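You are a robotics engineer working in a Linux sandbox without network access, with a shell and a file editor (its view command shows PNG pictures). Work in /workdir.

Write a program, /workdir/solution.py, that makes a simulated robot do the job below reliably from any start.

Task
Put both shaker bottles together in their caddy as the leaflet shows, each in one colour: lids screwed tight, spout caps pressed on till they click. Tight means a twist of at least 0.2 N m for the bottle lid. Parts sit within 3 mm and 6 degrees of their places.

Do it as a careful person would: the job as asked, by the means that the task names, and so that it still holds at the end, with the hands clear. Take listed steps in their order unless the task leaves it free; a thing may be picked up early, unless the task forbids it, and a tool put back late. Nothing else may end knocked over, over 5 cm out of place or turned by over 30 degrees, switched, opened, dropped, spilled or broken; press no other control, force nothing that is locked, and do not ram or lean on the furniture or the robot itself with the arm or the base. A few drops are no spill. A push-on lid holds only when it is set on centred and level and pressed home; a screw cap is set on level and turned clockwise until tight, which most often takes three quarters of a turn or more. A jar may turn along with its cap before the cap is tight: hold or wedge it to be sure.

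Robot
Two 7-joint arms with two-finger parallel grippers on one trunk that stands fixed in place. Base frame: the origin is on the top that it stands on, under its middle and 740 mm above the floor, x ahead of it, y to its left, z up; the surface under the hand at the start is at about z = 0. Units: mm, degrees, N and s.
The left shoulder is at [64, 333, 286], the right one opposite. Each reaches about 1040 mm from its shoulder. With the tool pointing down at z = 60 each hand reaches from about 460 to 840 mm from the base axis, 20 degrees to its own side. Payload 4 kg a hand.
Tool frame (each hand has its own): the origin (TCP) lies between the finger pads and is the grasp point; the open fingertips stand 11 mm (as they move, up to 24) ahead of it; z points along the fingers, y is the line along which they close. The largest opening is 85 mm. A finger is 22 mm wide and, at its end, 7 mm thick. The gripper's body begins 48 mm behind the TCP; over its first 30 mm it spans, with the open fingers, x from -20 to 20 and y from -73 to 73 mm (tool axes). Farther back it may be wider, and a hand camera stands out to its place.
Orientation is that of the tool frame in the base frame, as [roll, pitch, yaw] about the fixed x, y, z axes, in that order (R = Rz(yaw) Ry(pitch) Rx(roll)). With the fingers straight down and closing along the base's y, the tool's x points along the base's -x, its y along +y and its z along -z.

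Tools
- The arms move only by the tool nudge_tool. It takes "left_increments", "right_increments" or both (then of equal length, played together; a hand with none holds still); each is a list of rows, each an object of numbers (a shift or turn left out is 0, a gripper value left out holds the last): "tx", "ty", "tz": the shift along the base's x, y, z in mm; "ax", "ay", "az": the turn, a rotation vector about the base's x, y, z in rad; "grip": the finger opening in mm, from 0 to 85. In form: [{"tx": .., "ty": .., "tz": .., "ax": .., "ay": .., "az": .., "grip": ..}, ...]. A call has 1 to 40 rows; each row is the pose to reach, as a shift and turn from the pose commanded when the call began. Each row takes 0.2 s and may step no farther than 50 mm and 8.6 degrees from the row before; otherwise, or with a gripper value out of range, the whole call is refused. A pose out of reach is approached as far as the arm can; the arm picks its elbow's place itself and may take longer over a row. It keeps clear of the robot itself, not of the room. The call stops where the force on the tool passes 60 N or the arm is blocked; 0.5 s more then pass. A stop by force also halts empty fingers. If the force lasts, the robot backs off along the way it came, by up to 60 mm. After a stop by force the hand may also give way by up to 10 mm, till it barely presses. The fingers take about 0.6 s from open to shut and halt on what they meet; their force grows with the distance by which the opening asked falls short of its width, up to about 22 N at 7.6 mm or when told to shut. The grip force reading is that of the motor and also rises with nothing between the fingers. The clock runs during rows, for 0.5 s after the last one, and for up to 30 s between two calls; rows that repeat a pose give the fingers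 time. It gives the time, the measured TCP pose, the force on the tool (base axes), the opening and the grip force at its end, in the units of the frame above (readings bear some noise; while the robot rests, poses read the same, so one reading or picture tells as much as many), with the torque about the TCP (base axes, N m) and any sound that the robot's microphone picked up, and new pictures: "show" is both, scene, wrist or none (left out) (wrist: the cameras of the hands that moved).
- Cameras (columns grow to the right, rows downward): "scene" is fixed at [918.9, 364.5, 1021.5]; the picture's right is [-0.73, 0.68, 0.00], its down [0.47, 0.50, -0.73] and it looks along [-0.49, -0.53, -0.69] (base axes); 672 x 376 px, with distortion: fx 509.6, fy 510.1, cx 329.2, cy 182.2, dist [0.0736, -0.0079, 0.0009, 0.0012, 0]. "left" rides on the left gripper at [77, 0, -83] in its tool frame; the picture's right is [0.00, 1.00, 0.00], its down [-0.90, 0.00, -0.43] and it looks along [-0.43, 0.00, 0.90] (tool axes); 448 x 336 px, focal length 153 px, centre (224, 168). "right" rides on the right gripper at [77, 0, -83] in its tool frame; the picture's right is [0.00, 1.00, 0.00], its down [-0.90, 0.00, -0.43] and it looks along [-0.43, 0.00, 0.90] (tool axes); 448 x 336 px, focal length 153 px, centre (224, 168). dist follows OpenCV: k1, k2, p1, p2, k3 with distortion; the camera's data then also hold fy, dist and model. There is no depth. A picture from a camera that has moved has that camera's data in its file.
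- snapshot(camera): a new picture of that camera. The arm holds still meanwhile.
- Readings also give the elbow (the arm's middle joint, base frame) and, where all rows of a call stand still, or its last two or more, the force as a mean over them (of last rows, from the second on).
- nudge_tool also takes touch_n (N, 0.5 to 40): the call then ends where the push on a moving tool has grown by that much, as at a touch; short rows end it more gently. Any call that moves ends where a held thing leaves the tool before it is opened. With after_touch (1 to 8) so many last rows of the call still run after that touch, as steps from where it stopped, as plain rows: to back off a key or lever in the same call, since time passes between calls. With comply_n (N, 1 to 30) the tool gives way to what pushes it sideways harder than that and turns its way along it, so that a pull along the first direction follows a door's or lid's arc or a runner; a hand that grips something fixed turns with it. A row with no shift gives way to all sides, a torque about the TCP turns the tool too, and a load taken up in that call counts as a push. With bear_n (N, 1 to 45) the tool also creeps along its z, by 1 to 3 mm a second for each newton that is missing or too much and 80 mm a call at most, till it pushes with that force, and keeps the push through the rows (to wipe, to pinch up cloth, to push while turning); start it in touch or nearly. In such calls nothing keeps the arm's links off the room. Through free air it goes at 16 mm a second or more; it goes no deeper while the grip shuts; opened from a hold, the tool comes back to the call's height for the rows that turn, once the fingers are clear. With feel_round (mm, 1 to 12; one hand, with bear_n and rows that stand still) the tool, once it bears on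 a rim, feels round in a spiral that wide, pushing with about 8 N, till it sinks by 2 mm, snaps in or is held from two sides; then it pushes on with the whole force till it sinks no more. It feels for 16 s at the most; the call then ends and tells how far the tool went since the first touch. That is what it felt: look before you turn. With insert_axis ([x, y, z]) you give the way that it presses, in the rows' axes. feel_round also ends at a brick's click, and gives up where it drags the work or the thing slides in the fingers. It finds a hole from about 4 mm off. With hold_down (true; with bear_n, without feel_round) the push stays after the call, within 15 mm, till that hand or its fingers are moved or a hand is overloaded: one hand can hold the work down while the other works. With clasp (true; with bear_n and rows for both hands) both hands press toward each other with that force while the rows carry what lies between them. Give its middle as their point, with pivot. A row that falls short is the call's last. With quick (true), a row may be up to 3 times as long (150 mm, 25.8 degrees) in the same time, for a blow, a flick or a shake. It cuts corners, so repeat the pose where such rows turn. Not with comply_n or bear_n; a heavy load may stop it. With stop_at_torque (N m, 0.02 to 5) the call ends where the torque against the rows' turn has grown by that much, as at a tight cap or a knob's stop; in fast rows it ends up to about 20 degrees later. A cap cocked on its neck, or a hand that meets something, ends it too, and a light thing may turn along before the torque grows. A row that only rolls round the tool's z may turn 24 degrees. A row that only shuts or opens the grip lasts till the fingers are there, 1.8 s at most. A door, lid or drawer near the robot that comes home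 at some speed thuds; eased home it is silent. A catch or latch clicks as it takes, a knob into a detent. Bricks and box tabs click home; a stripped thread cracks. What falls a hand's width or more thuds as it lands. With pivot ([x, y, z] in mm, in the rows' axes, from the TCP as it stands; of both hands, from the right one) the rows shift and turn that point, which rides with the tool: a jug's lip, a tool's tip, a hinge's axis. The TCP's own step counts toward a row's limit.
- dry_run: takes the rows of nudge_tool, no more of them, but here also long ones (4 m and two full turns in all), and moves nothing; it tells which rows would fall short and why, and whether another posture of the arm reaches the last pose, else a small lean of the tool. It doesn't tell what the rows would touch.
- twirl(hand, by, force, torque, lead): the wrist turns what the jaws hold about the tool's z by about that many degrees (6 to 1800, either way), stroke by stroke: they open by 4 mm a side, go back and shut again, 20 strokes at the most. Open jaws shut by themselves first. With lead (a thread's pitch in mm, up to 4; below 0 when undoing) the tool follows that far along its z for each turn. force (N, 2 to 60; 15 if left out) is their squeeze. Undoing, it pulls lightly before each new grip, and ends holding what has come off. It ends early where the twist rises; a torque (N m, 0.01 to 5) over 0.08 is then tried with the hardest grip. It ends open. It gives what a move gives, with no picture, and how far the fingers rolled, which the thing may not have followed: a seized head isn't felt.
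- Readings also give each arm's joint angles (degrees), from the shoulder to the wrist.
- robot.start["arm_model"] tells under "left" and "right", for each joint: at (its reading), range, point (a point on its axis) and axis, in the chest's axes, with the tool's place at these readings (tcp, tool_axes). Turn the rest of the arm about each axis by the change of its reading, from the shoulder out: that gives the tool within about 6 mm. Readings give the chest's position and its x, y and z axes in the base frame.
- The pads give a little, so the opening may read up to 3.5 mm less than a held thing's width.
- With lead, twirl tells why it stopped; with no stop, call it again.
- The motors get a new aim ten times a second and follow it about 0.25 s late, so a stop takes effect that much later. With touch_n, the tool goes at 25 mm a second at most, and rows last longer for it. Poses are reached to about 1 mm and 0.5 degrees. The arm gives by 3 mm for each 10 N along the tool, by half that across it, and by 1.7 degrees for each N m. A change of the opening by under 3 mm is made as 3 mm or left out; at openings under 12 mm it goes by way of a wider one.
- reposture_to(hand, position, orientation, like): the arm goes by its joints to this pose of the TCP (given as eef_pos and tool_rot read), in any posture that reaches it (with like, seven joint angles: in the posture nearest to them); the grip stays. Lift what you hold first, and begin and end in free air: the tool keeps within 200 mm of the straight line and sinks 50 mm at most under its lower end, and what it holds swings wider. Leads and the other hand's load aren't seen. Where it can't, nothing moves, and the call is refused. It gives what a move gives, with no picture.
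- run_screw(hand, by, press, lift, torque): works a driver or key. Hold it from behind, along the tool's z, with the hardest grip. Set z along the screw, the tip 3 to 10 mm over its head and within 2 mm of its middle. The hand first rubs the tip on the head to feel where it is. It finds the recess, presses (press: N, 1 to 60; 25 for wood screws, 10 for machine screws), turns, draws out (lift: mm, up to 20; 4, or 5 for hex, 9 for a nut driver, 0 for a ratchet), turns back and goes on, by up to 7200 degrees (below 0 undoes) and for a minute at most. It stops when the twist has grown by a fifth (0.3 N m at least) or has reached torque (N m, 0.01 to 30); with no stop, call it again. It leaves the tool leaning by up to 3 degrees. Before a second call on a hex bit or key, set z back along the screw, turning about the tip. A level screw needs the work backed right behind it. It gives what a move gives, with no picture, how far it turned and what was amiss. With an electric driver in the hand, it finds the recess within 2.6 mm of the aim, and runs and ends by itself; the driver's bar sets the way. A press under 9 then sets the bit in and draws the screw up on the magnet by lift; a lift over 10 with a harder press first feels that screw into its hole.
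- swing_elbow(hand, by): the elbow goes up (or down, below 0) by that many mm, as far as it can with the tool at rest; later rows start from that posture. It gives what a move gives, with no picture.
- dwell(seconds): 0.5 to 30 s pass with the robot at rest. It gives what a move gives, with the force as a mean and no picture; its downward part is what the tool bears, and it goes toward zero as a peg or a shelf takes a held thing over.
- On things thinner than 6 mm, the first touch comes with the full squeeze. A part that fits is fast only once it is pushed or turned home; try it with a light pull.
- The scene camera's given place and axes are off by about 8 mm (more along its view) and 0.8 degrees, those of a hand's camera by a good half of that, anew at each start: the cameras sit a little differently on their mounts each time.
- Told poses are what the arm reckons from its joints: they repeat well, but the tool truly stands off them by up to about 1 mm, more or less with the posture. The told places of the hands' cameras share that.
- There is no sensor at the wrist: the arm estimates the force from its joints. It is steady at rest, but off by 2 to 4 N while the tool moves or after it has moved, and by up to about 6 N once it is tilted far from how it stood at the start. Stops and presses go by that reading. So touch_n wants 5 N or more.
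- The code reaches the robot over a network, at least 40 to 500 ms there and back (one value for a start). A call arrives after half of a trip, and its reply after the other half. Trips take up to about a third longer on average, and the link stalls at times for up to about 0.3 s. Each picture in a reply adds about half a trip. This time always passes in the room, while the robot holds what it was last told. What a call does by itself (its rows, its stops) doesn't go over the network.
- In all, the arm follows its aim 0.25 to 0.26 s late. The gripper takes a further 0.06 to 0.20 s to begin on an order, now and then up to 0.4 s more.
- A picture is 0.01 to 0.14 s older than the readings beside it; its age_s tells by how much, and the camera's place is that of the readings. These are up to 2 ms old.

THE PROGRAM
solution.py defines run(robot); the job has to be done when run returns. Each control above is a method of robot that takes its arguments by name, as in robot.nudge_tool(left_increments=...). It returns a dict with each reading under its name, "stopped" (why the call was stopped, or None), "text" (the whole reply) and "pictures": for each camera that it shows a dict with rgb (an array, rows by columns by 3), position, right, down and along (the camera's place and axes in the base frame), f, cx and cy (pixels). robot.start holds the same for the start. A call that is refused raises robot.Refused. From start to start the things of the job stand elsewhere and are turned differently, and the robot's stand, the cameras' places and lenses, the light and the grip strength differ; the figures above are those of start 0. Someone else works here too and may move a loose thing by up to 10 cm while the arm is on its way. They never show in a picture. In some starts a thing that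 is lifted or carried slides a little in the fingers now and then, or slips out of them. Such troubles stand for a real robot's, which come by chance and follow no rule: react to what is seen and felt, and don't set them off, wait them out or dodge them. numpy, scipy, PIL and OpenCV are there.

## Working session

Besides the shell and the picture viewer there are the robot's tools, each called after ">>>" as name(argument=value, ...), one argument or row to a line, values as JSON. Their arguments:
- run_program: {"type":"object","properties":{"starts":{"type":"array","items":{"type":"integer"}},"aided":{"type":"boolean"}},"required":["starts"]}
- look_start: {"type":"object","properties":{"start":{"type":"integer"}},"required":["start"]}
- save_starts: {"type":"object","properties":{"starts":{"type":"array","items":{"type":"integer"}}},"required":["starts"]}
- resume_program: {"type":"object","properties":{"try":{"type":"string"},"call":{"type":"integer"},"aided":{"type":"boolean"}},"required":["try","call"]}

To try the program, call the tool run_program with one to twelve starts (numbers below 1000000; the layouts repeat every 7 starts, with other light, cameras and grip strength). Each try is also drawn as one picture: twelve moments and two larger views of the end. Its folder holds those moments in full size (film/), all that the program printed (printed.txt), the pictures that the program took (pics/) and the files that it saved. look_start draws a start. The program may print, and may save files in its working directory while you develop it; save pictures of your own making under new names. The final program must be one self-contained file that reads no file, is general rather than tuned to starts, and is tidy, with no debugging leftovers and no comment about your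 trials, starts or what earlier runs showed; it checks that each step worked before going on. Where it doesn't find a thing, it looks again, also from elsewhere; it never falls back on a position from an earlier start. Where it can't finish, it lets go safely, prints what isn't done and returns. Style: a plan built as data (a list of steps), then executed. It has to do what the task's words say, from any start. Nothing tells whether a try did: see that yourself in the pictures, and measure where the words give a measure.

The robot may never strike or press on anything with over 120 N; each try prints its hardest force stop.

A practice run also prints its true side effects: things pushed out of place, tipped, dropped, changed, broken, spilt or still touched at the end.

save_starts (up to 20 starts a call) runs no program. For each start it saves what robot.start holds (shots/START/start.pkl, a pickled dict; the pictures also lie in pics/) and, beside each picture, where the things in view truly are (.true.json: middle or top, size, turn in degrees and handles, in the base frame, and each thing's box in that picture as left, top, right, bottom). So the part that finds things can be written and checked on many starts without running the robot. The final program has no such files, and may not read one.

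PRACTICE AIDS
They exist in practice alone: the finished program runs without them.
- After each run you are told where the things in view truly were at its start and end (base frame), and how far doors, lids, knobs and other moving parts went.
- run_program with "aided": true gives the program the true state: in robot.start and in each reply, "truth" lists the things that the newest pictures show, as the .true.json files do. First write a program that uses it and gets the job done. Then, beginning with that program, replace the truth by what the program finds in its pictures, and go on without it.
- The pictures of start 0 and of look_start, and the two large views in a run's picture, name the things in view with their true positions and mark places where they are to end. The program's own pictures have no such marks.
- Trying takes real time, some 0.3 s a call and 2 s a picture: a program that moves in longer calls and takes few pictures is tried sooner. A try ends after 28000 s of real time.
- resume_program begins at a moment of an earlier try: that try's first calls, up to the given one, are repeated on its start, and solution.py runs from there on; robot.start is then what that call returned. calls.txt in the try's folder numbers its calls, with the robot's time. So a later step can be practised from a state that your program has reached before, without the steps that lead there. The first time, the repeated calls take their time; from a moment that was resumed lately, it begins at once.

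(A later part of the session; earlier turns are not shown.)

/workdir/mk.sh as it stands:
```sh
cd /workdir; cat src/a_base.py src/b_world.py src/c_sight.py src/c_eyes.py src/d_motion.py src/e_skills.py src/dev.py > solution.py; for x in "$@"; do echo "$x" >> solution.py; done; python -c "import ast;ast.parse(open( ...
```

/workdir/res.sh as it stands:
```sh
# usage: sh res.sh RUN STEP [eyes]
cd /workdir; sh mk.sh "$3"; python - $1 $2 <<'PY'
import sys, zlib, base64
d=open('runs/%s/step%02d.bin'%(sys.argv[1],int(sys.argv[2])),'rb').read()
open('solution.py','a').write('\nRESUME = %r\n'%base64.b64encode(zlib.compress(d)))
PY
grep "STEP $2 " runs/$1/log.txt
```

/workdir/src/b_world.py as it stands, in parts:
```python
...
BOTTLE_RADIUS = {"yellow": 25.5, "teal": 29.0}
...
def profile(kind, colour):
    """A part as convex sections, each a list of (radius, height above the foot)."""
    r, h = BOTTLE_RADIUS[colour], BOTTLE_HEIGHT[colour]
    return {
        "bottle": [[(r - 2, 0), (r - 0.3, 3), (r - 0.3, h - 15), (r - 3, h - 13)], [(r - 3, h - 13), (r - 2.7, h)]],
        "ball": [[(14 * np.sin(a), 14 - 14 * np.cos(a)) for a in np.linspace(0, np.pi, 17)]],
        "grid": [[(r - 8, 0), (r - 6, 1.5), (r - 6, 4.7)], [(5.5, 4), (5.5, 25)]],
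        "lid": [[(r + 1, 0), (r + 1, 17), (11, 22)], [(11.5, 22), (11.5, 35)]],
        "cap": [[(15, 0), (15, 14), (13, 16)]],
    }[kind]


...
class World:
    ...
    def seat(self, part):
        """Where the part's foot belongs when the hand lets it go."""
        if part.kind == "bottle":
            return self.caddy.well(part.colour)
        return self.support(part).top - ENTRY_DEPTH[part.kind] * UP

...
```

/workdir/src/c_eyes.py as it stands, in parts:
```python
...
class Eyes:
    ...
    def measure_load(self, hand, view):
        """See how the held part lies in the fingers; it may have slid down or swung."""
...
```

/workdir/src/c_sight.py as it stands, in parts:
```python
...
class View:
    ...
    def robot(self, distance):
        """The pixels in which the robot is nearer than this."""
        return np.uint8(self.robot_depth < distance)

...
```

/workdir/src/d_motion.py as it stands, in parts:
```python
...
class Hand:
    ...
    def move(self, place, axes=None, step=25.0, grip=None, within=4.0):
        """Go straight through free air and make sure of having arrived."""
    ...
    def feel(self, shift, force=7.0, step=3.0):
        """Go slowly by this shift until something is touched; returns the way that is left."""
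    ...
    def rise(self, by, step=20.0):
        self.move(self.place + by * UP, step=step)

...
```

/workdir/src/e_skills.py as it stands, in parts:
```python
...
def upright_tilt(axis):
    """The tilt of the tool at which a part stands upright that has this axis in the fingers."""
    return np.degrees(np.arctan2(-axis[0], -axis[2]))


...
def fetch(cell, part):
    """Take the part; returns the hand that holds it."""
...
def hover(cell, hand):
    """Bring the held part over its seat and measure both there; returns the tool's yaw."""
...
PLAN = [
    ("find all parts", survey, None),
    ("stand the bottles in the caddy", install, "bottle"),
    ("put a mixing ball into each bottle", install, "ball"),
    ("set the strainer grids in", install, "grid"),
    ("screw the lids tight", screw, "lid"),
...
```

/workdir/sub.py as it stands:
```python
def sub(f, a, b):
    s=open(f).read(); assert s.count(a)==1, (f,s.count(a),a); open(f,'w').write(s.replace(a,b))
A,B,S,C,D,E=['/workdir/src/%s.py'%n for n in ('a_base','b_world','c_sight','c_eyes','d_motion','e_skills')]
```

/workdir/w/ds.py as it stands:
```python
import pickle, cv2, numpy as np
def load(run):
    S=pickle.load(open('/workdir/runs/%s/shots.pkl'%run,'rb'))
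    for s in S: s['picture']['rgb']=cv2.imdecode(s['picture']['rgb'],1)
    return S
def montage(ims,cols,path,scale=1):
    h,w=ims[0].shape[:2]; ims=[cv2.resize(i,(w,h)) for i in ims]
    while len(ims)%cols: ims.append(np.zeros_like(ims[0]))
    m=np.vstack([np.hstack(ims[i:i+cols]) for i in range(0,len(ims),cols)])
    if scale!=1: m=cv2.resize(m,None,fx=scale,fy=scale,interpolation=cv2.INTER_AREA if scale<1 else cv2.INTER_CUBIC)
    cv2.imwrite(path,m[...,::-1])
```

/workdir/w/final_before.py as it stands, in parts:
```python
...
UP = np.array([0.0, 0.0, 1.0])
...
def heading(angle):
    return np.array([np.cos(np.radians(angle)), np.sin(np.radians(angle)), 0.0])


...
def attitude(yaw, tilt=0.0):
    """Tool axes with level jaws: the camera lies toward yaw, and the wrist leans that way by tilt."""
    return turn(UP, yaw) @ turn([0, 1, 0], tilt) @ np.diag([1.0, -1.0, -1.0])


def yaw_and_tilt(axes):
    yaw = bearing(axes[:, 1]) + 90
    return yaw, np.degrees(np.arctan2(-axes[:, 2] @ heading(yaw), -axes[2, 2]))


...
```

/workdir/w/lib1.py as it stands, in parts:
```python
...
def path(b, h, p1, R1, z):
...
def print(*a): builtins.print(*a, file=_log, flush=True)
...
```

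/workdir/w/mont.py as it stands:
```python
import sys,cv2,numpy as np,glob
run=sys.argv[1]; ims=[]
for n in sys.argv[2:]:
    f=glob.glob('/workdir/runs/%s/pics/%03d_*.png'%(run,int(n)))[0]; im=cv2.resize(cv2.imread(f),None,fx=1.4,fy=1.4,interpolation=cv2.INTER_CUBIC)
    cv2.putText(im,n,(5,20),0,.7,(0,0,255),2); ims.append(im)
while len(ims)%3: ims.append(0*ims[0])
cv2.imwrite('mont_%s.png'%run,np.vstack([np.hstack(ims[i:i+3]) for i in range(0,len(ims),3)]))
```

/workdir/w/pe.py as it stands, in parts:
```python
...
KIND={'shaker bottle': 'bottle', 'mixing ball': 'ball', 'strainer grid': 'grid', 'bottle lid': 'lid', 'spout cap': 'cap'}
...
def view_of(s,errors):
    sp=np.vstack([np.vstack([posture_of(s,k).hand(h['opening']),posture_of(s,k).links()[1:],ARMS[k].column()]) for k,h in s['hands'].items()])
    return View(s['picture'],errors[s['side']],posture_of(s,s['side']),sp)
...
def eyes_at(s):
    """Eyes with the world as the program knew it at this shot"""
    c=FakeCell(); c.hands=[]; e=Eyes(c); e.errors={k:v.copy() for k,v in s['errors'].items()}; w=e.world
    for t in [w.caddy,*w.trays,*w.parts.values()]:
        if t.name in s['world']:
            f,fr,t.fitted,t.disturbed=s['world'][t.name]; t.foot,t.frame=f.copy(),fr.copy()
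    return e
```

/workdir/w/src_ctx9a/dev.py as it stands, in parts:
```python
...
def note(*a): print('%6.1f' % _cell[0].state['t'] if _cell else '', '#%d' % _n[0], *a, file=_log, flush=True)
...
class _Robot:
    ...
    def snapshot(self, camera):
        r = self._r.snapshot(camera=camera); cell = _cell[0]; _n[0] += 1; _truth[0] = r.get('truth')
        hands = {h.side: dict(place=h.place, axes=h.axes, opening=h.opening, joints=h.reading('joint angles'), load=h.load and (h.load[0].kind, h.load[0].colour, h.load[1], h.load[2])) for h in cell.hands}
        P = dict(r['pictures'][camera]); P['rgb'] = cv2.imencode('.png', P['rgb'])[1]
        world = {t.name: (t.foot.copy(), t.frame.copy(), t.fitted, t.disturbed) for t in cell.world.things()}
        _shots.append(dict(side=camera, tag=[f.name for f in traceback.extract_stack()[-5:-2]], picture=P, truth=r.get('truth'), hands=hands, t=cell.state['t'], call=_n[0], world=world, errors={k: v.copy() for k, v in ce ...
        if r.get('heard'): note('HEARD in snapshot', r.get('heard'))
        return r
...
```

```bash
cd /workdir && cut -c1-200 runs/036_start100/log.txt | sed -n '14,52p'; ls runs/036_start100/pics
```

```text
 631.7 #393    . nud r 3 [236.7, -762.1, 52.3] [-75.  15.] F [1.7, -0.6, -0.7] w 59.2 q [-68  49   2  84  -4  62  -3]   
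 637.6 #394    . nud r 27 [180.8, -327.6, 214.5] [ 0. 15.] F [2.1, -1.6, 1.6] w 59.2 q [-27  -7 -25 133  -2  68   4]   
 638.6 #395    . nud r 2 [182.5, -328.1, 214.6] [ 0. 15.] F [1.8, -1.5, 1.4] w 59.2 q [-27  -6 -24 133  -2  68   4]   
 638.6 #396 load teal lid [(np.float64(0.76), [-0.2, -0.1, 0.5], np.float64(0.1)), (np.float64(0.77), [-0.4, -0.1, 0.9], np.float64(0.1)), (np.float64(0.74), [-0.9, -0.2, 1.2], np.float64(-0.1))]
 638.6 #396 look teal bottle 0.47 1.0 [1.8 0.3 0. ]
 638.6 #396 LOOK True teal bottle err [1.1 0.5 0. ] tilt 0/0.0 | HELD teal lid err [-0.1 -0.   0.2] tilt 1/0.2
 639.9 #397    . nud r 3 [213.6, -327.4, 214.6] [ 0. 15.] F [0.9, -0.6, 0.4] w 59.2 q [-26  -1 -26 129  -1  67   1]   
 639.9 #397       T shaker bottle [209.0, -328.0, 68.0] 0 -104.0
 639.9 #397       T strainer grid [208.0, -328.0, 125.0] 0 -22.0
 639.9 #397       T bottle lid [210.0, -327.0, 208.0] 0 -21.0
 639.9 #397       torque [-0.11, 0.11, -0.09] 43.3
 641.5 #398    . nud r 5 [213.0, -327.7, 156.7] [-0. 15.] F [1.7, -0.7, 1.1] w 59.2 q [-24   7 -26 136   3  53  -5]   
 641.5 #398       T shaker bottle [209.0, -328.0, 68.0] 0 -104.0
 641.5 #398       T strainer grid [208.0, -328.0, 125.0] 0 -22.0
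 641.5 #398       T bottle lid [210.0, -328.0, 151.0] 0 -21.0
 641.5 #398       torque [0.07, 0.29, 0.03] 43.1
 642.6 #399    . nud r 2 [214.6, -328.0, 156.8] [-0. 15.] F [1.2, -0.6, 0.6] w 59.2 q [-24   8 -26 136   3  53  -5]   
 642.6 #399       T shaker bottle [209.0, -328.0, 68.0] 0 -104.0
 642.6 #399       T strainer grid [208.0, -328.0, 125.0] 0 -22.0
 642.6 #399       T bottle lid [211.0, -328.0, 151.0] 0 -21.0
 642.6 #399       torque [0.01, 0.25, -0.01] 43.1
 643.6 #400    . nud r 2 [213.8, -327.3, 157.5] [-0. 15.] F [2.0, -1.0, 0.4] w 59.2 q [-24   7 -26 136   3  53  -5]   
 643.6 #400       T shaker bottle [209.0, -328.0, 68.0] 0 -104.0
 643.6 #400       T strainer grid [208.0, -328.0, 125.0] 0 -22.0
 643.6 #400       T bottle lid [211.0, -327.0, 152.0] 0 -21.0
 643.6 #400       torque [0.06, 0.35, -0.08] 43.9
 645.6 #401    . nud r 8 [213.7, -327.7, 145.5] [-0. 15.] F [1.4, -0.2, 1.3] w 59.2 q [-26  10 -29 137   5  50  -8] {'touch_n': 7.0} stopped in row 6 (right hand): the force on the tool changed by as 
 645.6 #401       T shaker bottle [209.0, -328.0, 68.0] 0 -104.0
 645.6 #401       T strainer grid [209.0, -328.0, 125.0] 0 -22.0
 645.6 #401       T bottle lid [211.0, -327.0, 139.0] 6 -20.0
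 645.6 #401       torque [-0.1, 0.41, 0.0] 42.8
 646.7 #402    . nud r 4 [213.7, -327.7, 145.5] [-0. 15.] F [1.4, 0.0, 0.9] w 59.2 q [-26  10 -29 137   5  50  -7] {'touch_n': 7.0} stopped in row 2 (right hand): the force on the tool changed by as m
 646.7 #402       T shaker bottle [209.0, -328.0, 68.0] 0 -104.0
 646.7 #402       T strainer grid [209.0, -328.0, 125.0] 0 -22.0
 646.7 #402       T bottle lid [211.0, -327.0, 139.0] 6 -20.0
 646.7 #402       torque [-0.07, 0.38, 0.04] 43.0
 646.7 #402 lower teal lid [0. 0. 0.] short 1.6
 648.0 #403    . nud r 2 [213.7, -327.7, 145.5] [-0. 15.] F [1.8, -0.3, 0.2] w 72.4 q [-26  10 -29 137   5  50  -7]   
 648.0 #403       T shaker bottle [209.0, -328.0, 68.0] 0 -107.0
434_right.json
434_right.png
436_right.json
436_right.png
443_right.json
443_right.png
445_right.json
445_right.png
448_right.json
448_right.png
450_right.json
450_right.png
452_right.json
452_right.png
454_right.json
454_right.png
456_right.json
456_right.png
458_right.json
458_right.png
460_right.json
460_right.png
462_right.json
462_right.png
464_right.json
464_right.png
466_right.json
466_right.png
467_right.json
467_right.png
469_right.json
469_right.png
```

```bash
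cd /workdir && python w/y1.py | grep -v "^  "; for k in bottle ball grid cap; do echo $k; grep -h " lower " runs/02[89]_*/log.txt runs/03[0-4]*/log.txt | grep -E "lower (teal |yellow )?$k" | awk '{printf "%d\n", ($NF+100.5)-100}' | sort -n | uniq -c | tr '\n' ';'; echo; done; cd w && python mont.py 036_start100 445 448 452 454 456 458
```

```text
yellow bottle 35 target [0.24 0.26] [0.62 0.4 ] held [-0.28 -0.09 -0.85] [0.68 0.46 0.46] rel [0.52 0.34] [0.7  0.51] miss 2
teal bottle 36 target [-0.03  0.09] [0.71 0.45] held [ 0.02 -0.14  0.58] [0.75 0.5  4.22] rel [-0.05  0.23] [0.67 0.62] miss 4
ball for the yellow bottle 34 target [ 0.4  -0.01] [0.62 0.41] held [-0.04 -0.03 -0.27] [0.76 0.32 0.47] rel [0.44 0.02] [0.85 0.41] miss 0
ball for the teal bottle 34 target [0.25 0.04] [0.57 0.47] held [ 0.19 -0.   -0.16] [0.88 0.4  0.59] rel [0.06 0.04] [0.86 0.47] miss 0
yellow grid 34 target [0.38 0.01] [0.59 0.38] held [-0.73  0.04 -0.  ] [0.55 0.45 0.84] rel [ 1.12 -0.03] [0.77 0.56] miss 7
teal grid 34 target [0.11 0.1 ] [0.53 0.45] held [-0.78  0.07 -0.39] [0.6 0.4 1.2] rel [0.89 0.04] [0.52 0.57] miss 0
yellow lid 34 target [ 0.29 -0.03] [0.61 0.42] held [-0.48  0.1  -0.6 ] [0.44 0.39 0.44] rel [ 0.77 -0.14] [0.61 0.49] miss 0
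teal lid 34 target [0.22 0.08] [0.78 0.5 ] held [-0.46  0.01 -0.73] [0.78 0.49 0.59] rel [0.69 0.07] [0.73 0.47] miss 0
yellow cap 34 target [0.13 0.04] [0.61 0.4 ] held [-0.4   0.12 -0.2 ] [0.52 0.53 0.41] rel [ 0.53 -0.07] [0.55 0.4 ] miss 0
teal cap 34 target [0.33 0.05] [0.56 0.46] held [-0.27  0.12 -0.29] [0.64 0.39 0.35] rel [ 0.61 -0.07] [0.49 0.43] miss 0
bottle
      1 -2;      1 -1;     92 0;      6 1;      1 2;      1 6;     13 14;      1 17;     14 18;      3 19;      1 20;      7 21;      2 22;      2 23;      1 24;      8 26;
ball
     10 -4;     50 -3;     34 -2;      1 -1;      1 0;
grid
      2 -3;      1 -1;     88 0;      2 1;      2 2;      2 4;      1 6;      1 11;      6 12;     23 13;     11 14;
cap
      1 -2;      1 -1;     87 0;      3 1;      1 2;      1 6;      8 7;      4 8;
```

View /workdir/w/mont_036_start100.png

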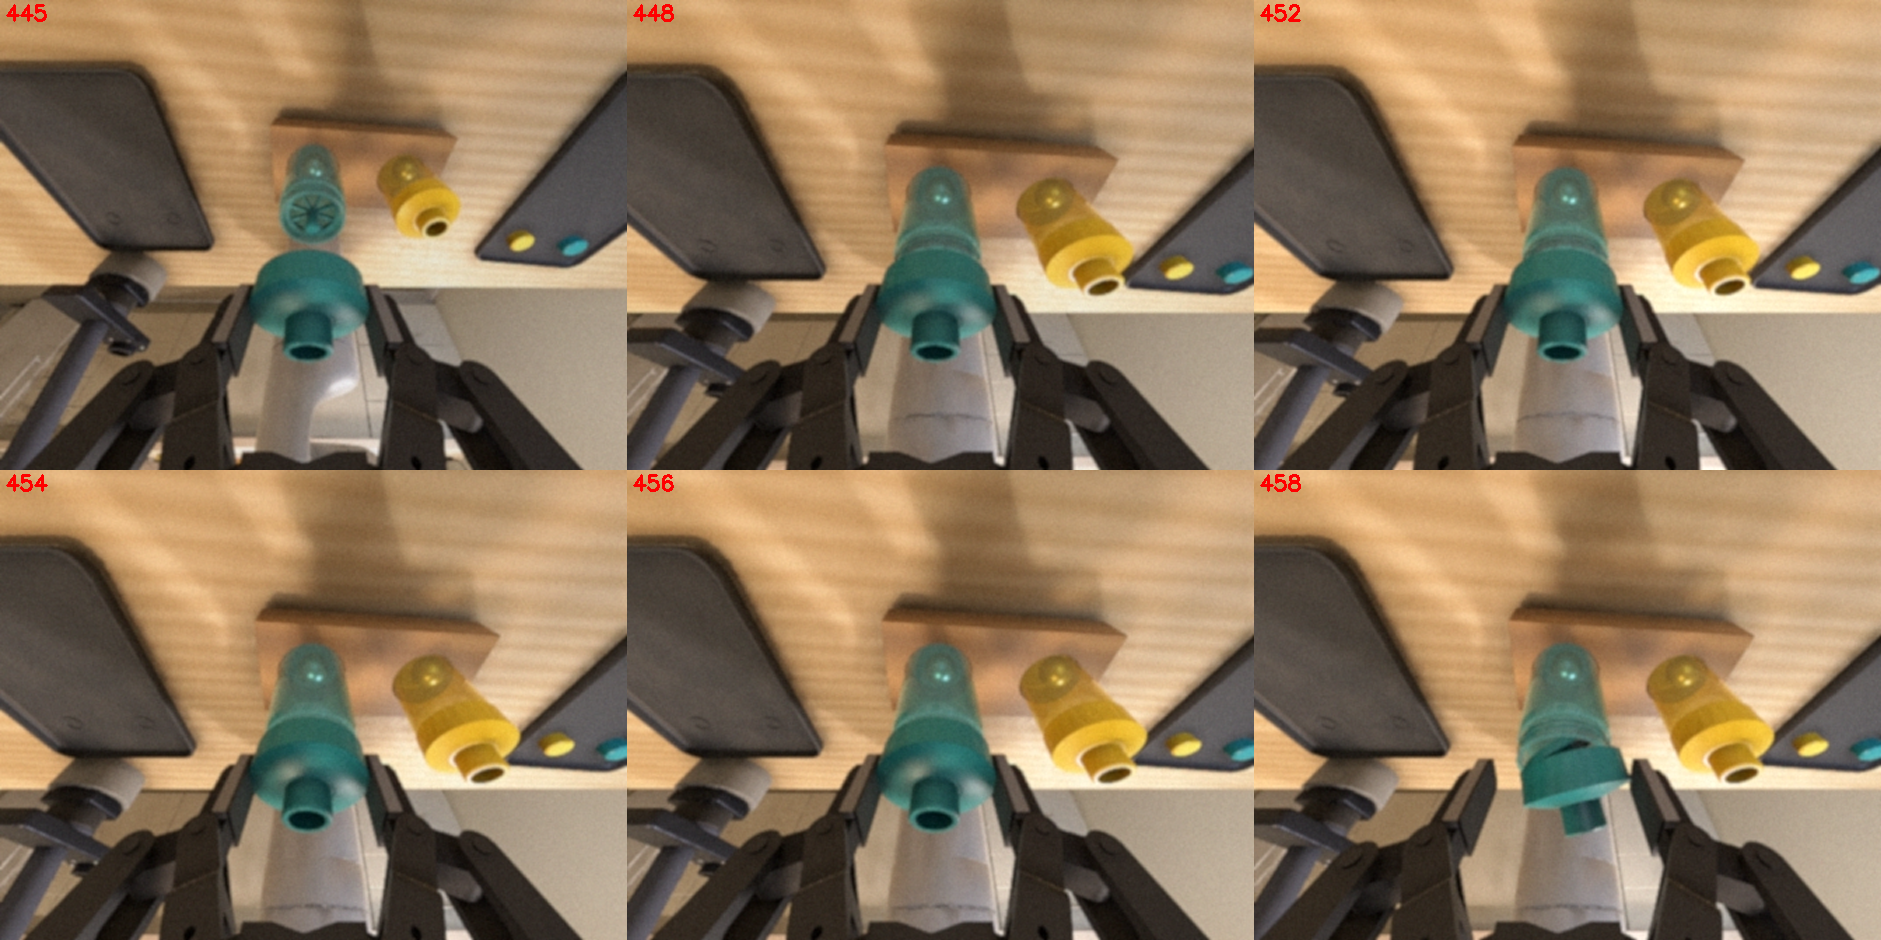

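```bash
cd /workdir/w && cat x7.py; cat pe.py; python - <<'EOF'
import json,glob
f=sorted(glob.glob('/workdir/shots/0/pics/*scene*.true.json'))[0]
d=json.load(open(f))
for t in (d if isinstance(d,list) else d.get('things',d)): print(t)
EOF
```

```text
"""replay measure_load against the truth"""
from pe import *
import glob, os, pe, types
from multiprocessing import Pool
exec('class Trouble(Exception): pass',pe.__dict__) if not hasattr(pe,'Trouble') else None
def one(run):
    S=load(run); out=[]; errs=[]
    for s in S:
        h=s['hands'][s['side']]
        if not h['load'] or not s['truth'] or 'stays' not in s['tag']: continue
        e=eyes_at(s); v=view_of(s,e.errors); kind,col,foot,axis=h['load']; p=e.world.parts[kind,col]
        hand=types.SimpleNamespace(load=(p,foot,axis),place=h['place'],axes=h['axes'])
        nominal=h['place']+h['axes']@(foot+axis*p.height/2)
        ts=[t for t in s['truth'] if KIND.get(t['name'])==kind and 'size' in t]
        if not ts: continue
        t=min(ts,key=lambda t:np.linalg.norm(t['centre']-nominal)); c=np.array(t['centre'])
        if np.linalg.norm(c-nominal)>60: continue
        log=[]; pe.note=lambda *a: log.append(a)
        try: e.measure_load(hand,v); r=''
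        except Trouble: r='ASKEW'
        err=p.middle-c; errs.append(np.linalg.norm(err))
        if np.linalg.norm(c-nominal)>4 or np.linalg.norm(err)>3.5 or r:
            hd=heading(yaw_and_tilt(h['axes'])[0])
            out.append('%s #%d %s tool tilt %.0f slide(out,z) %.1f %.1f tilt %s | err %s %.1f %s %s'%(run,s['call'],p,yaw_and_tilt(h['axes'])[1],(c-nominal)@hd,(c-nominal)[2],t['tilt'],err.round(1),np.degrees(np.arccos(p.axis[2].clip(-1,1))),r,[float(f[0]) for f in log[0][2]]))
    return out,errs
if __name__=='__main__':
    runs=[os.path.basename(d) for p in sys.argv[1:] for d in sorted(glob.glob('../runs/'+p))]; E=[]
    for r,e in Pool(2).imap(one,runs):
        E+=e
        if r: print('\n'.join(r),flush=True)
    print(len(E),np.percentile(E,[50,90,99]))
import sys, time
from ds import *
src=''.join(open('/workdir/src/%s.py'%n).read() for n in ('a_base','b_world','c_sight','c_eyes'))
exec(compile(src,'sol','exec'))
from scipy.optimize import least_squares
np.set_printoptions(precision=2, suppress=True, linewidth=190)
START=pickle.load(open('/workdir/shots/0/start.pkl','rb')); ARMS={k:Arm(START,k) for k in SIDES}
KIND={'shaker bottle': 'bottle', 'mixing ball': 'ball', 'strainer grid': 'grid', 'bottle lid': 'lid', 'spout cap': 'cap'}
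def note(*a):
    if '-v' in sys.argv: print(*a)
def posture_of(s,k): h=s['hands'][k]; return replace(ARMS[k].forward(h['joints']),place=h['place'],axes=h['axes'])
def view_of(s,errors):
    sp=np.vstack([np.vstack([posture_of(s,k).hand(h['opening']),posture_of(s,k).links()[1:],ARMS[k].column()]) for k,h in s['hands'].items()])
    return View(s['picture'],errors[s['side']],posture_of(s,s['side']),sp)
def truth_things(s,view):
    out=[]
    for t in s['truth'] or []:
        if 'size' not in t: continue
        n=t['name']; c=np.array(t['centre'],float)
        if n=='bottle caddy': th=Caddy('caddy'); th.foot=c*[1,1,0]; th.frame=turn(UP,t['yaw'])
        elif 'tray' in n: th=Tray('lid tray' if 'lid' in n else 'bottle tray',np.array(t['size'][:2])/2); th.foot=c*[1,1,0]; th.frame=turn(UP,t['yaw'])
        elif n in KIND:
            k=KIND[n]; col='teal' if t['size'][0] in (58,46,60) else 'yellow'
            if k=='cap':
                px=view.project(c[None]); col='teal' if sample(view.tones['teal'],px)[0]>sample(view.tones['yellow'],px)[0] else 'yellow'
            th=Part(k,col); th.foot=np.r_[c[:2], c[2]-th.height/2 if t['tilt']>1 else t['foot_top_z'][0]]; th.tilt=t['tilt'] if k!='ball' else 0
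        else: continue
        out.append(th)
    for th in out:
        if th.kind=='bottle' and abs(th.foot[2]-10)<1.5:
            th.fitted=True
            for g in out:
                if g.kind=='grid' and np.linalg.norm(g.foot-th.top+14*UP)<5: g.fitted=True; th.hollows=[g.hollows[0]+(th.height-14)*UP]
        if th.kind=='ball': th.name+=str(id(th))
    return out
def cover_for(view,thing,things,robot=True):
    d=lambda t: np.linalg.norm(t.middle-view.eye)
    others=[t for t in things if t is not thing and isinstance(t,Part) and t.kind!='ball' and (d(t)<d(thing) or t.colour==thing.colour and thing.kind!='ball' or not isinstance(thing,Part))]
    return view.silhouette(others)|view.robot(400*robot)
def draw(view,edges_list,box=(0,0,448,336),z=3):
    x0,y0,x1,y1=box; im=cv2.resize(view.picture['rgb'][y0:y1,x0:x1],None,fx=z,fy=z,interpolation=cv2.INTER_CUBIC)
    for e in edges_list:
        if e is None: continue
        for p in view.project(e.thing.placed(view.outline(e.thing,view.robot(0))[0])): cv2.circle(im,tuple(((p-[x0,y0]+.5)*z-.5).round().astype(int).tolist()),0,(255,0,255),-1)
        for p in e.pixels: cv2.circle(im,tuple(((p-[x0,y0]+.5)*z-.5).round().astype(int).tolist()),1,(255,0,0),-1)
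    return im

class FakeCell:
    def __init__(s): s.world=World(ARMS)
def compare(world,T,what=None):
    out=[]
    for th in what or [world.caddy,*world.trays,*world.parts.values()]:
        if th.foot is None: out.append('%s MISSING'%th.name); continue
        c=[t for t in T if t.kind==th.kind and (t.name==th.name or th.kind=='ball')]
        if not c: continue
        t=min(c,key=lambda t:np.linalg.norm(t.foot-th.foot)); d=th.foot-t.foot
        out.append('%s%s %.1f,%.1f'%(th.kind[:3],(th.colour or ' ')[0],*d[:2])+(' y%.1f'%(wrap(th.yaw-t.yaw) if th.kind=='caddy' else wrap(2*(th.yaw-t.yaw))/2) if not th.colour else ''))
    return ' | '.join(out)
def eyes_at(s):
    """Eyes with the world as the program knew it at this shot"""
    c=FakeCell(); c.hands=[]; e=Eyes(c); e.errors={k:v.copy() for k,v in s['errors'].items()}; w=e.world
    for t in [w.caddy,*w.trays,*w.parts.values()]:
        if t.name in s['world']:
            f,fr,t.fitted,t.disturbed=s['world'][t.name]; t.foot,t.frame=f.copy(),fr.copy()
    return e
{'name': 'bottle caddy', 'centre': [205.0, -308.0, 17.0], 'size': [190.0, 90.0, 34.0], 'yaw': 98.0, 'tilt': 0, 'foot_top_z': [0.0, 34.0], 'box': [314, 176, 388, 233]}
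{'name': 'shaker bottle', 'centre': [180.0, -595.0, 62.0], 'size': [58.0, 58.0, 116.0], 'yaw': 90.0, 'tilt': 0, 'foot_top_z': [4.0, 120.0], 'box': [281, 119, 301, 159]}
{'name': 'mixing ball', 'centre': [290.0, -595.0, 18.0], 'size': [28.0, 28.0, 28.0], 'yaw': 90.0, 'tilt': 0, 'foot_top_z': [4.0, 32.0], 'box': [259, 162, 268, 171]}
{'name': 'strainer grid', 'centre': [240.0, -57.0, 17.0], 'size': [46.0, 46.0, 25.0], 'yaw': 87.0, 'tilt': 0, 'foot_top_z': [4.0, 29.0], 'box': [401, 259, 420, 274]}
{'name': 'shaker bottle', 'centre': [180.0, -685.0, 52.0], 'size': [51.0, 51.0, 96.0], 'yaw': 90.0, 'tilt': 0, 'foot_top_z': [4.0, 100.0], 'box': [264, 112, 282, 145]}
{'name': 'mixing ball', 'centre': [290.0, -685.0, 18.0], 'size': [28.0, 28.0, 28.0], 'yaw': 90.0, 'tilt': 0, 'foot_top_z': [4.0, 32.0], 'box': [241, 148, 250, 157]}
{'name': 'strainer grid', 'centre': [244.0, 33.0, 17.0], 'size': [39.0, 39.0, 25.0], 'yaw': 87.0, 'tilt': 0, 'foot_top_z': [4.0, 29.0], 'box': [430, 283, 447, 298]}
{'name': 'bottle lid', 'centre': [159.0, 37.0, 22.0], 'size': [60.0, 60.0, 35.0], 'yaw': 87.0, 'tilt': 0, 'foot_top_z': [4.0, 39.0], 'box': [449, 258, 475, 282]}
{'name': 'spout cap', 'centre': [319.0, 30.0, 12.0], 'size': [30.0, 30.0, 16.0], 'yaw': 87.0, 'tilt': 0, 'foot_top_z': [4.0, 20.0], 'box': [411, 299, 425, 313]}
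{'name': 'bottle lid', 'centre': [155.0, -53.0, 22.0], 'size': [53.0, 53.0, 35.0], 'yaw': 87.0, 'tilt': 0, 'foot_top_z': [4.0, 39.0], 'box': [423, 238, 445, 258]}
{'name': 'spout cap', 'centre': [315.0, -60.0, 12.0], 'size': [30.0, 30.0, 16.0], 'yaw': 87.0, 'tilt': 0, 'foot_top_z': [4.0, 20.0], 'box': [383, 274, 396, 288]}
{'name': 'bottle tray', 'centre': [230.0, -640.0, 8.0], 'size': [190.0, 240.0, 16.0], 'yaw': 90.0, 'tilt': 0, 'foot_top_z': [0.0, 16.0], 'box': [223, 125, 316, 186]}
{'name': 'napkin', 'centre': [49.0, -957.0, 18.0], 'corners': [[124.0, -894.0, 22.0], [-67.0, -847.0, 1.0], [-84.0, -1013.0, 25.0], [51.0, -1072.0, 8.0]], 'top_z': 60.0, 'own_corners': [[85.0, -911.0, 1.0], [134.0, -979.0, 15.0], [20.0, -1058.0, 1.0], [-67.0, -847.0, 1.0]], 'lies_open': 0.32, 'box': [231, 67, 300, 105]}
{'name': 'bottle lid tray', 'centre': [232.0, -12.0, 8.0], 'size': [190.0, 270.0, 16.0], 'yaw': 87.0, 'tilt': 0, 'foot_top_z': [0.0, 16.0], 'box': [364, 227, 492, 333]}
```

```bash
cd /workdir/w && cat > z1.py <<'EOF'
"""lid profile variants: bias of the held lid"""
from pe import *
import glob, os, pe, types
from multiprocessing import Pool
base=pe.profile
def mk(skirt=17,cone=22,rc=11,spout=11.5,ch=0,low=0,ring=8.2,R=1,topch=0):
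    def profile(kind,colour):
        r=BOTTLE_RADIUS[colour]
        if kind!='lid': return base(kind,colour)
        return [[(r+R-ch,low),(r+R,low+ch),(r+R,skirt-topch),(r+R-topch,skirt),(rc,cone)],[(spout,cone),(spout,35)]]
    return profile,ring
V={'base':{},'skirt16':dict(skirt=16),'skirt18':dict(skirt=18),'skirt15':dict(skirt=15),'cone24':dict(cone=24),'cone20':dict(cone=20),'sp11':dict(spout=11),'sp12':dict(spout=12),'ch1':dict(ch=1),'R.5':dict(R=.5),'R1.4':dict(R=1.4),'ring7.5':dict(ring=7.5),'ring9':dict(ring=9),'topch':dict(topch=1.5)}
if len(sys.argv)>1: V={a:eval('dict(%s)'%a) for a in sys.argv[1:]}
rings0=pe.rings
def one(run):
    S=load(run); out={k:[] for k in V}
    for s in S:
        h=s['hands'][s['side']]
        if not h['load'] or h['load'][0]!='lid' or not s['truth'] or 'stays' not in s['tag']: continue
        kind,col,foot,axis=h['load']
        nominal=h['place']+h['axes']@(foot+axis*17.5)
        ts=[t for t in s['truth'] if KIND.get(t['name'])==kind and 'size' in t]
        if not ts: continue
        t=min(ts,key=lambda t:np.linalg.norm(t['centre']-nominal)); c=np.array(t['centre'],float)
        if np.linalg.norm(c-nominal)>5: continue
        v=view_of(s,s['errors']); hd=heading(yaw_and_tilt(h['axes'])[0])
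        for k,a in V.items():
            pe.profile,ring=mk(**a); pe.rings=lambda kind,colour: [(ring,35.)] if kind=='lid' else rings0(kind,colour)
            e=eyes_at(s); p=e.world.parts[kind,col]
            hand=types.SimpleNamespace(load=(p,foot,axis),place=h['place'],axes=h['axes'])
            log=[]; pe.note=lambda *a: log.append(a)
            try: e.measure_load(hand,v)
            except Trouble: continue
            q=[float(f[0]) for f in log[0][2]]
            out[k].append(((p.middle-c)@hd,(p.middle-c)[2],(nominal-c)@hd,(nominal-c)[2],q[0],max(q[1:]),max(q[1:])>q[0]+.15))
    return out
if __name__=='__main__':
    runs=[os.path.basename(d) for d in sorted(glob.glob('../runs/03[0124]_*'))]; E={k:[] for k in V}
    for o in Pool(4).imap(one,runs):
        for k in V: E[k]+=o[k]
    for k in V: A=np.array(E[k]); print('%-28s'%k,len(A),'mean',A.mean(0).round(3),'sd',A.std(0)[:4])
EOF
nproc; time python z1.py
```

```text
2
base                         71 mean [-0.44 -0.64 -0.1  -0.23  0.79  0.82  0.01] sd [0.49 0.48 0.59 0.64]
skirt16                      71 mean [-0.3  -0.3  -0.1  -0.23  0.72  0.75  0.01] sd [0.51 0.49 0.59 0.64]
skirt18                      71 mean [-0.65 -1.14 -0.1  -0.23  0.78  0.84  0.06] sd [0.63 0.66 0.59 0.64]
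skirt15                      71 mean [-0.39 -0.44 -0.1  -0.23  0.67  0.71  0.  ] sd [0.61 0.72 0.59 0.64]
cone24                       71 mean [-0.44 -0.64 -0.1  -0.23  0.79  0.82  0.01] sd [0.49 0.49 0.59 0.64]
cone20                       71 mean [-0.42 -0.62 -0.1  -0.23  0.79  0.82  0.01] sd [0.5  0.45 0.59 0.64]
sp11                         71 mean [-0.38 -0.52 -0.1  -0.23  0.81  0.82  0.01] sd [0.49 0.5  0.59 0.64]
sp12                         71 mean [-0.5  -0.71 -0.1  -0.23  0.73  0.78  0.04] sd [0.6  0.6  0.59 0.64]
ch1                          71 mean [ 0.15 -0.56 -0.1  -0.23  0.8   0.83  0.01] sd [0.49 0.5  0.59 0.64]
R.5                          71 mean [ 0.33 -0.24 -0.1  -0.23  0.75  0.77  0.01] sd [0.51 0.51 0.59 0.64]
R1.4                         71 mean [-1.12 -1.07 -0.1  -0.23  0.78  0.84  0.04] sd [0.58 0.55 0.59 0.64]
ring7.5                      71 mean [-0.44 -0.64 -0.1  -0.23  0.79  0.82  0.01] sd [0.49 0.48 0.59 0.64]
ring9                        71 mean [-0.44 -0.64 -0.1  -0.23  0.79  0.82  0.01] sd [0.49 0.48 0.59 0.64]
topch                        71 mean [-0.31 -0.31 -0.1  -0.23  0.7   0.73  0.  ] sd [0.54 0.63 0.59 0.64]
real	0m41.172s
user	1m10.159s
sys	0m1.456s
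```

```bash
cd /workdir/w && time python z1.py "ch=1,spout=11" "ch=0.7,spout=11" "ch=1,spout=11,skirt=17.5" "ch=1,spout=11,R=1.2" "ch=1.5,spout=11,R=1.2" "ch=1,spout=10.6" "low=0.5,spout=11" "ch=1,spout=11,skirt=18" "ch=1,spout=11,skirt=18,topch=0.7" "ch=1,spout=11,cone=20"
```

```text
ch=1,spout=11                71 mean [ 0.22 -0.41 -0.1  -0.23  0.82  0.84  0.01] sd [0.5  0.54 0.59 0.64]
ch=0.7,spout=11              71 mean [ 0.04 -0.45 -0.1  -0.23  0.82  0.83  0.01] sd [0.49 0.53 0.59 0.64]
ch=1,spout=11,skirt=17.5     71 mean [ 0.14 -0.61 -0.1  -0.23  0.82  0.84  0.01] sd [0.5  0.54 0.59 0.64]
ch=1,spout=11,R=1.2          71 mean [-0.1  -0.6  -0.1  -0.23  0.81  0.83  0.01] sd [0.5  0.53 0.59 0.64]
ch=1.5,spout=11,R=1.2        71 mean [ 0.2  -0.53 -0.1  -0.23  0.81  0.83  0.01] sd [0.52 0.54 0.59 0.64]
ch=1,spout=10.6              71 mean [ 0.25 -0.32 -0.1  -0.23  0.81  0.82  0.01] sd [0.51 0.57 0.59 0.64]
low=0.5,spout=11             71 mean [-0.08 -0.47 -0.1  -0.23  0.82  0.83  0.01] sd [0.49 0.52 0.59 0.64]
ch=1,spout=11,skirt=18       71 mean [ 0.04 -0.84 -0.1  -0.23  0.81  0.84  0.01] sd [0.54 0.64 0.59 0.64]
ch=1,spout=11,skirt=18,topch=0.7 71 mean [ 0.15 -0.56 -0.1  -0.23  0.83  0.84  0.01] sd [0.5  0.54 0.59 0.64]
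ch=1,spout=11,cone=20        71 mean [ 0.22 -0.41 -0.1  -0.23  0.82  0.83  0.01] sd [0.5  0.54 0.59 0.64]
real	0m29.038s
user	0m51.779s
sys	0m1.593s
```

```bash
cd /workdir/w && sed -e "s/^def mk(.*/def mk(R=15,ch=0,side=14,top=13):/" -e "s/kind!='lid'/kind!='cap'/" -e "s/return \[\[(r+R-ch.*/return [[(R-ch,0),(R,ch),(R,side),(top,16)]]/" -e "s/return profile,ring/return profile,8.2/" -e "s/\[0\]!='lid'/[0]!='cap'/" -e "s/axis\*17.5/axis*8/" z1.py > z2.py && python z2.py "ch=0" "ch=0.5" "ch=1" "ch=1,side=15,top=14" "ch=0.7,side=13,top=12" "R=14.7" "R=14.7,ch=0.5" "ch=0.7,side=14,top=12"
```

```text
ch=0                         70 mean [-0.35 -0.26 -0.22 -0.19  0.85  0.87  0.01] sd [0.57 0.4  0.63 0.66]
ch=0.5                       70 mean [-0.06 -0.19 -0.22 -0.19  0.86  0.88  0.01] sd [0.56 0.4  0.63 0.66]
ch=1                         70 mean [ 0.22 -0.12 -0.22 -0.19  0.86  0.87  0.01] sd [0.56 0.41 0.63 0.66]
ch=1,side=15,top=14          70 mean [ 0.13 -0.6  -0.22 -0.19  0.82  0.87  0.09] sd [0.6  0.73 0.63 0.66]
ch=0.7,side=13,top=12        70 mean [ 0.03  0.19 -0.22 -0.19  0.79  0.86  0.09] sd [0.69 0.85 0.63 0.66]
R=14.7                       70 mean [-0.05 -0.13 -0.22 -0.19  0.86  0.87  0.01] sd [0.56 0.41 0.63 0.66]
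R=14.7,ch=0.5                70 mean [ 0.24 -0.06 -0.22 -0.19  0.85  0.87  0.01] sd [0.56 0.41 0.63 0.66]
ch=0.7,side=14,top=12        70 mean [-0.01 -0.19 -0.22 -0.19  0.85  0.86  0.  ] sd [0.68 0.63 0.63 0.66]
```

```bash
cd /workdir && cp -r src w/src_ctx10a && grep -h "thud" runs/032_*/log.txt | cut -c1-220 | head -8; python - <<'EOF'
from sub import *
sub(B,'''"lid": [[(r + 1, 0), (r + 1, 17), (11, 22)], [(11.5, 22), (11.5, 35)]],
        "cap": [[(15, 0), (15, 14), (13, 16)]],''','''"lid": [[(r, 0), (r + 1, 1), (r + 1, 17), (11, 22)], [(11, 22), (11, 35)]],
        "cap": [[(14, 0), (15, 1), (15, 14), (13, 16)]],''')
EOF
cat > w/exp1.py <<'EOF'
def _T(cell, tag):
    r = cell.robot._r.snapshot(camera='right'); o = []
    for t in r.get('truth') or []:
        if 'size' in t and np.linalg.norm(np.array(t['centre'])[:2] - [209, -327]) < 50 and t['name'] != 'bottle caddy':
            o.append('%s %s %s' % (t['name'][-4:], t['centre'], t['tilt']))
    note('T', tag, cell.hands[1].place, *o)
def _exp(cell, lid):
    if lid.colour != 'teal': return
    hand = fetch(cell, lid); yaw = hover(cell, hand)
    part, foot, axis = hand.load
    axes = attitude(yaw, upright_tilt(axis)); aim = cell.world.seat(part) - axes @ foot
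    hand.move(np.r_[aim[:2], hand.place[2]], axes)
    for off in OFFS:
        place = aim + np.r_[off, 0]
        hand.move(place + 13 * UP, axes, step=15, within=0.6); _T(cell, 'above %s' % (off,))
        short = hand.feel(place - 9 * UP - hand.place) - 9; _T(cell, '  touch short %.1f' % short)
        start, aside = hand.place, 2 * heading(yaw)
        if short < 3.5:
          for shift in (-aside, aside, 0 * aside):
            hand.move(start + shift + UP, axes, within=0.6)
            hand.feel(-7 * UP); _T(cell, '    shift %s dz %.1f' % (shift, hand.place[2] - start[2]))
            if hand.place[2] < start[2] - 0.8: break
        hand.rise(13)
    raise KeyError('end')
OFFS = [(0,0),(1,0),(2,0),(3,0),(-2,0),(-3,0),(-4,0),(1.5,1.5),(0,2),(0,-2.5),(-3,1.5)]
PLAN[4] = (PLAN[4][0], _exp, 'lid')
EOF
sh res.sh 034_start100 8 "$(cat w/exp1.py)" | head -1
```

```text
 326.4 #197    . nud r 2 [190.3, -400.7, 151.1] [-30.  14.] F [-2.0, 2.1, -0.1] w 34.6 q [-38   6  -9 138   1  50  -1]   ['heard: thud']
 267.7 #152    . nud r 2 [251.2, -420.4, 149.4] [-30.  -0.] F [-0.1, 0.8, 2.1] w 34.3 q [-37   3 -12 139   1  38  -5]   ['heard: thud']
 305.0 #145    . nud r 2 [252.6, -421.6, 149.4] [-30.   0.] F [0.5, 1.1, -0.5] w 33.9 q [-36   3 -10 139   1  38  -5]   ['heard: thud']
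 260.1 #124    . nud r 2 [190.6, -301.7, 131.4] [15. 15.] F [0.3, -0.2, 1.2] w 34.1 q [-10   9 -25 142   5  45  -5]   ['heard: thud']
 298.8 #148    . nud r 2 [206.4, -403.8, 150.6] [-30.   8.] F [0.0, -1.1, 0.5] w 34.1 q [-37   3 -10 140   0  46  -3]   ['heard: thud']
 245.4 #138    . nud r 2 [209.3, -265.5, 131.1] [30. 15.] F [0.3, -0.5, 3.2] w 34.5 q [  4  13 -25 137   8  47  -6]   ['heard: thud']
 280.4 #163    . nud r 2 [229.0, -368.9, 150.6] [-15.   8.] F [-1.0, 0.3, 0.8] w 33.9 q [-25   4 -12 139   1  46  -2]   ['heard: thud']
 277.3 #150    . nud r 2 [193.7, -401.7, 151.0] [-30.  15.] F [0.6, 0.8, 1.7] w 34.0 q [-38   6  -9 138   1  51  -2]   ['heard: thud']
 611.5 #383 STEP 8 screw teal lid
```

>>> resume_program(
  try="034_start100",
  call=383,
  aided=true,
)

```text
start 100: the program ran to its end; ended at 818 s after 227 calls; force stops 0; side effects: shaker lid is still touched; picture: runs/037_start100/film.png
truly, at the start (base frame, mm): bottle caddy middle [205.0, -378.0, 17.0], turned -94.0 degrees; shaker bottle middle [229.0, -118.0, 62.0], turned -90.0 degrees; mixing ball middle [119.0, -118.0, 18.0], turned -90.0 degrees; strainer grid middle [161.0, -660.0, 17.0], turned -96.0 degrees; shaker bottle middle [229.0, -28.0, 52.0], turned -90.0 degrees; mixing ball middle [119.0, -28.0, 18.0], turned -90.0 degrees; strainer grid middle [151.0, -750.0, 17.0], turned -96.0 degrees; bottle lid middle [235.0, -759.0, 22.0], turned -96.0 degrees; spout cap middle [76.0, -741.0, 12.0], turned -96.0 degrees; bottle lid middle [245.0, -670.0, 22.0], turned -96.0 degrees; spout cap middle [86.0, -652.0, 12.0], turned -96.0 degrees; shaker leaflet middle [479.0, -355.0, 133.0], turned -85.0 degrees; bottle tray middle [179.0, -73.0,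 8.0], turned -90.0 degrees; napkin middle [351.0, 257.0, 18.0], its own corners [[315.0, 211.0, 1.0], [266.0, 279.0, 15.0], [380.0, 358.0, 1.0], [467.0, 147.0, 1.0]], 32% lying open
truly, at the end (base frame, mm): bottle caddy middle [205.0, -375.0, 17.0], turned -93.0 degrees; shaker bottle middle [207.0, -326.0, 81.0], turned -101.0 degrees; shaker bottle middle [203.0, -425.0, 58.0], turned 170.0 degrees; mixing ball middle [209.0, -431.0, 29.0], turned 50.0 degrees; bottle lid middle [207.0, -326.0, 150.0], turned -16.0 degrees; spout cap middle [76.0, -741.0, 12.0], turned -96.0 degrees; bottle lid middle [203.0, -425.0, 112.0], turned 104.0 degrees; spout cap middle [86.0, -652.0, 12.0], turned -96.0 degrees; shaker leaflet middle [479.0, -355.0, 133.0], turned -85.0 degrees; bottle tray middle [179.0, -73.0, 8.0], turned -90.0 degrees; napkin middle [351.0, 257.0, 18.0], its own corners [[315.0, 211.0, 1.0], [266.0, 279.0, 15.0], [380.0, 358.0, 1.0], [467.0, 147.0, 1.0]], 32% lying open; bottle lid tray middle [166.0, -706.0, 8.0], turned -96.0 degrees
Traceback (most recent call last):
  File "solution.py", line 1753, in run
    if carry_out(cell, skill, kind):
       ~~~~~~~~~^^^^^^^^^^^^^^^^^^^
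  File "solution.py", line 1637, in carry_out
    skill(cell, *pending[0])
    ~~~~~^^^^^^^^^^^^^^^^^^^
  File "solution.py", line 1783, in _exp
    raise KeyError('end')
KeyError: 'end'
```

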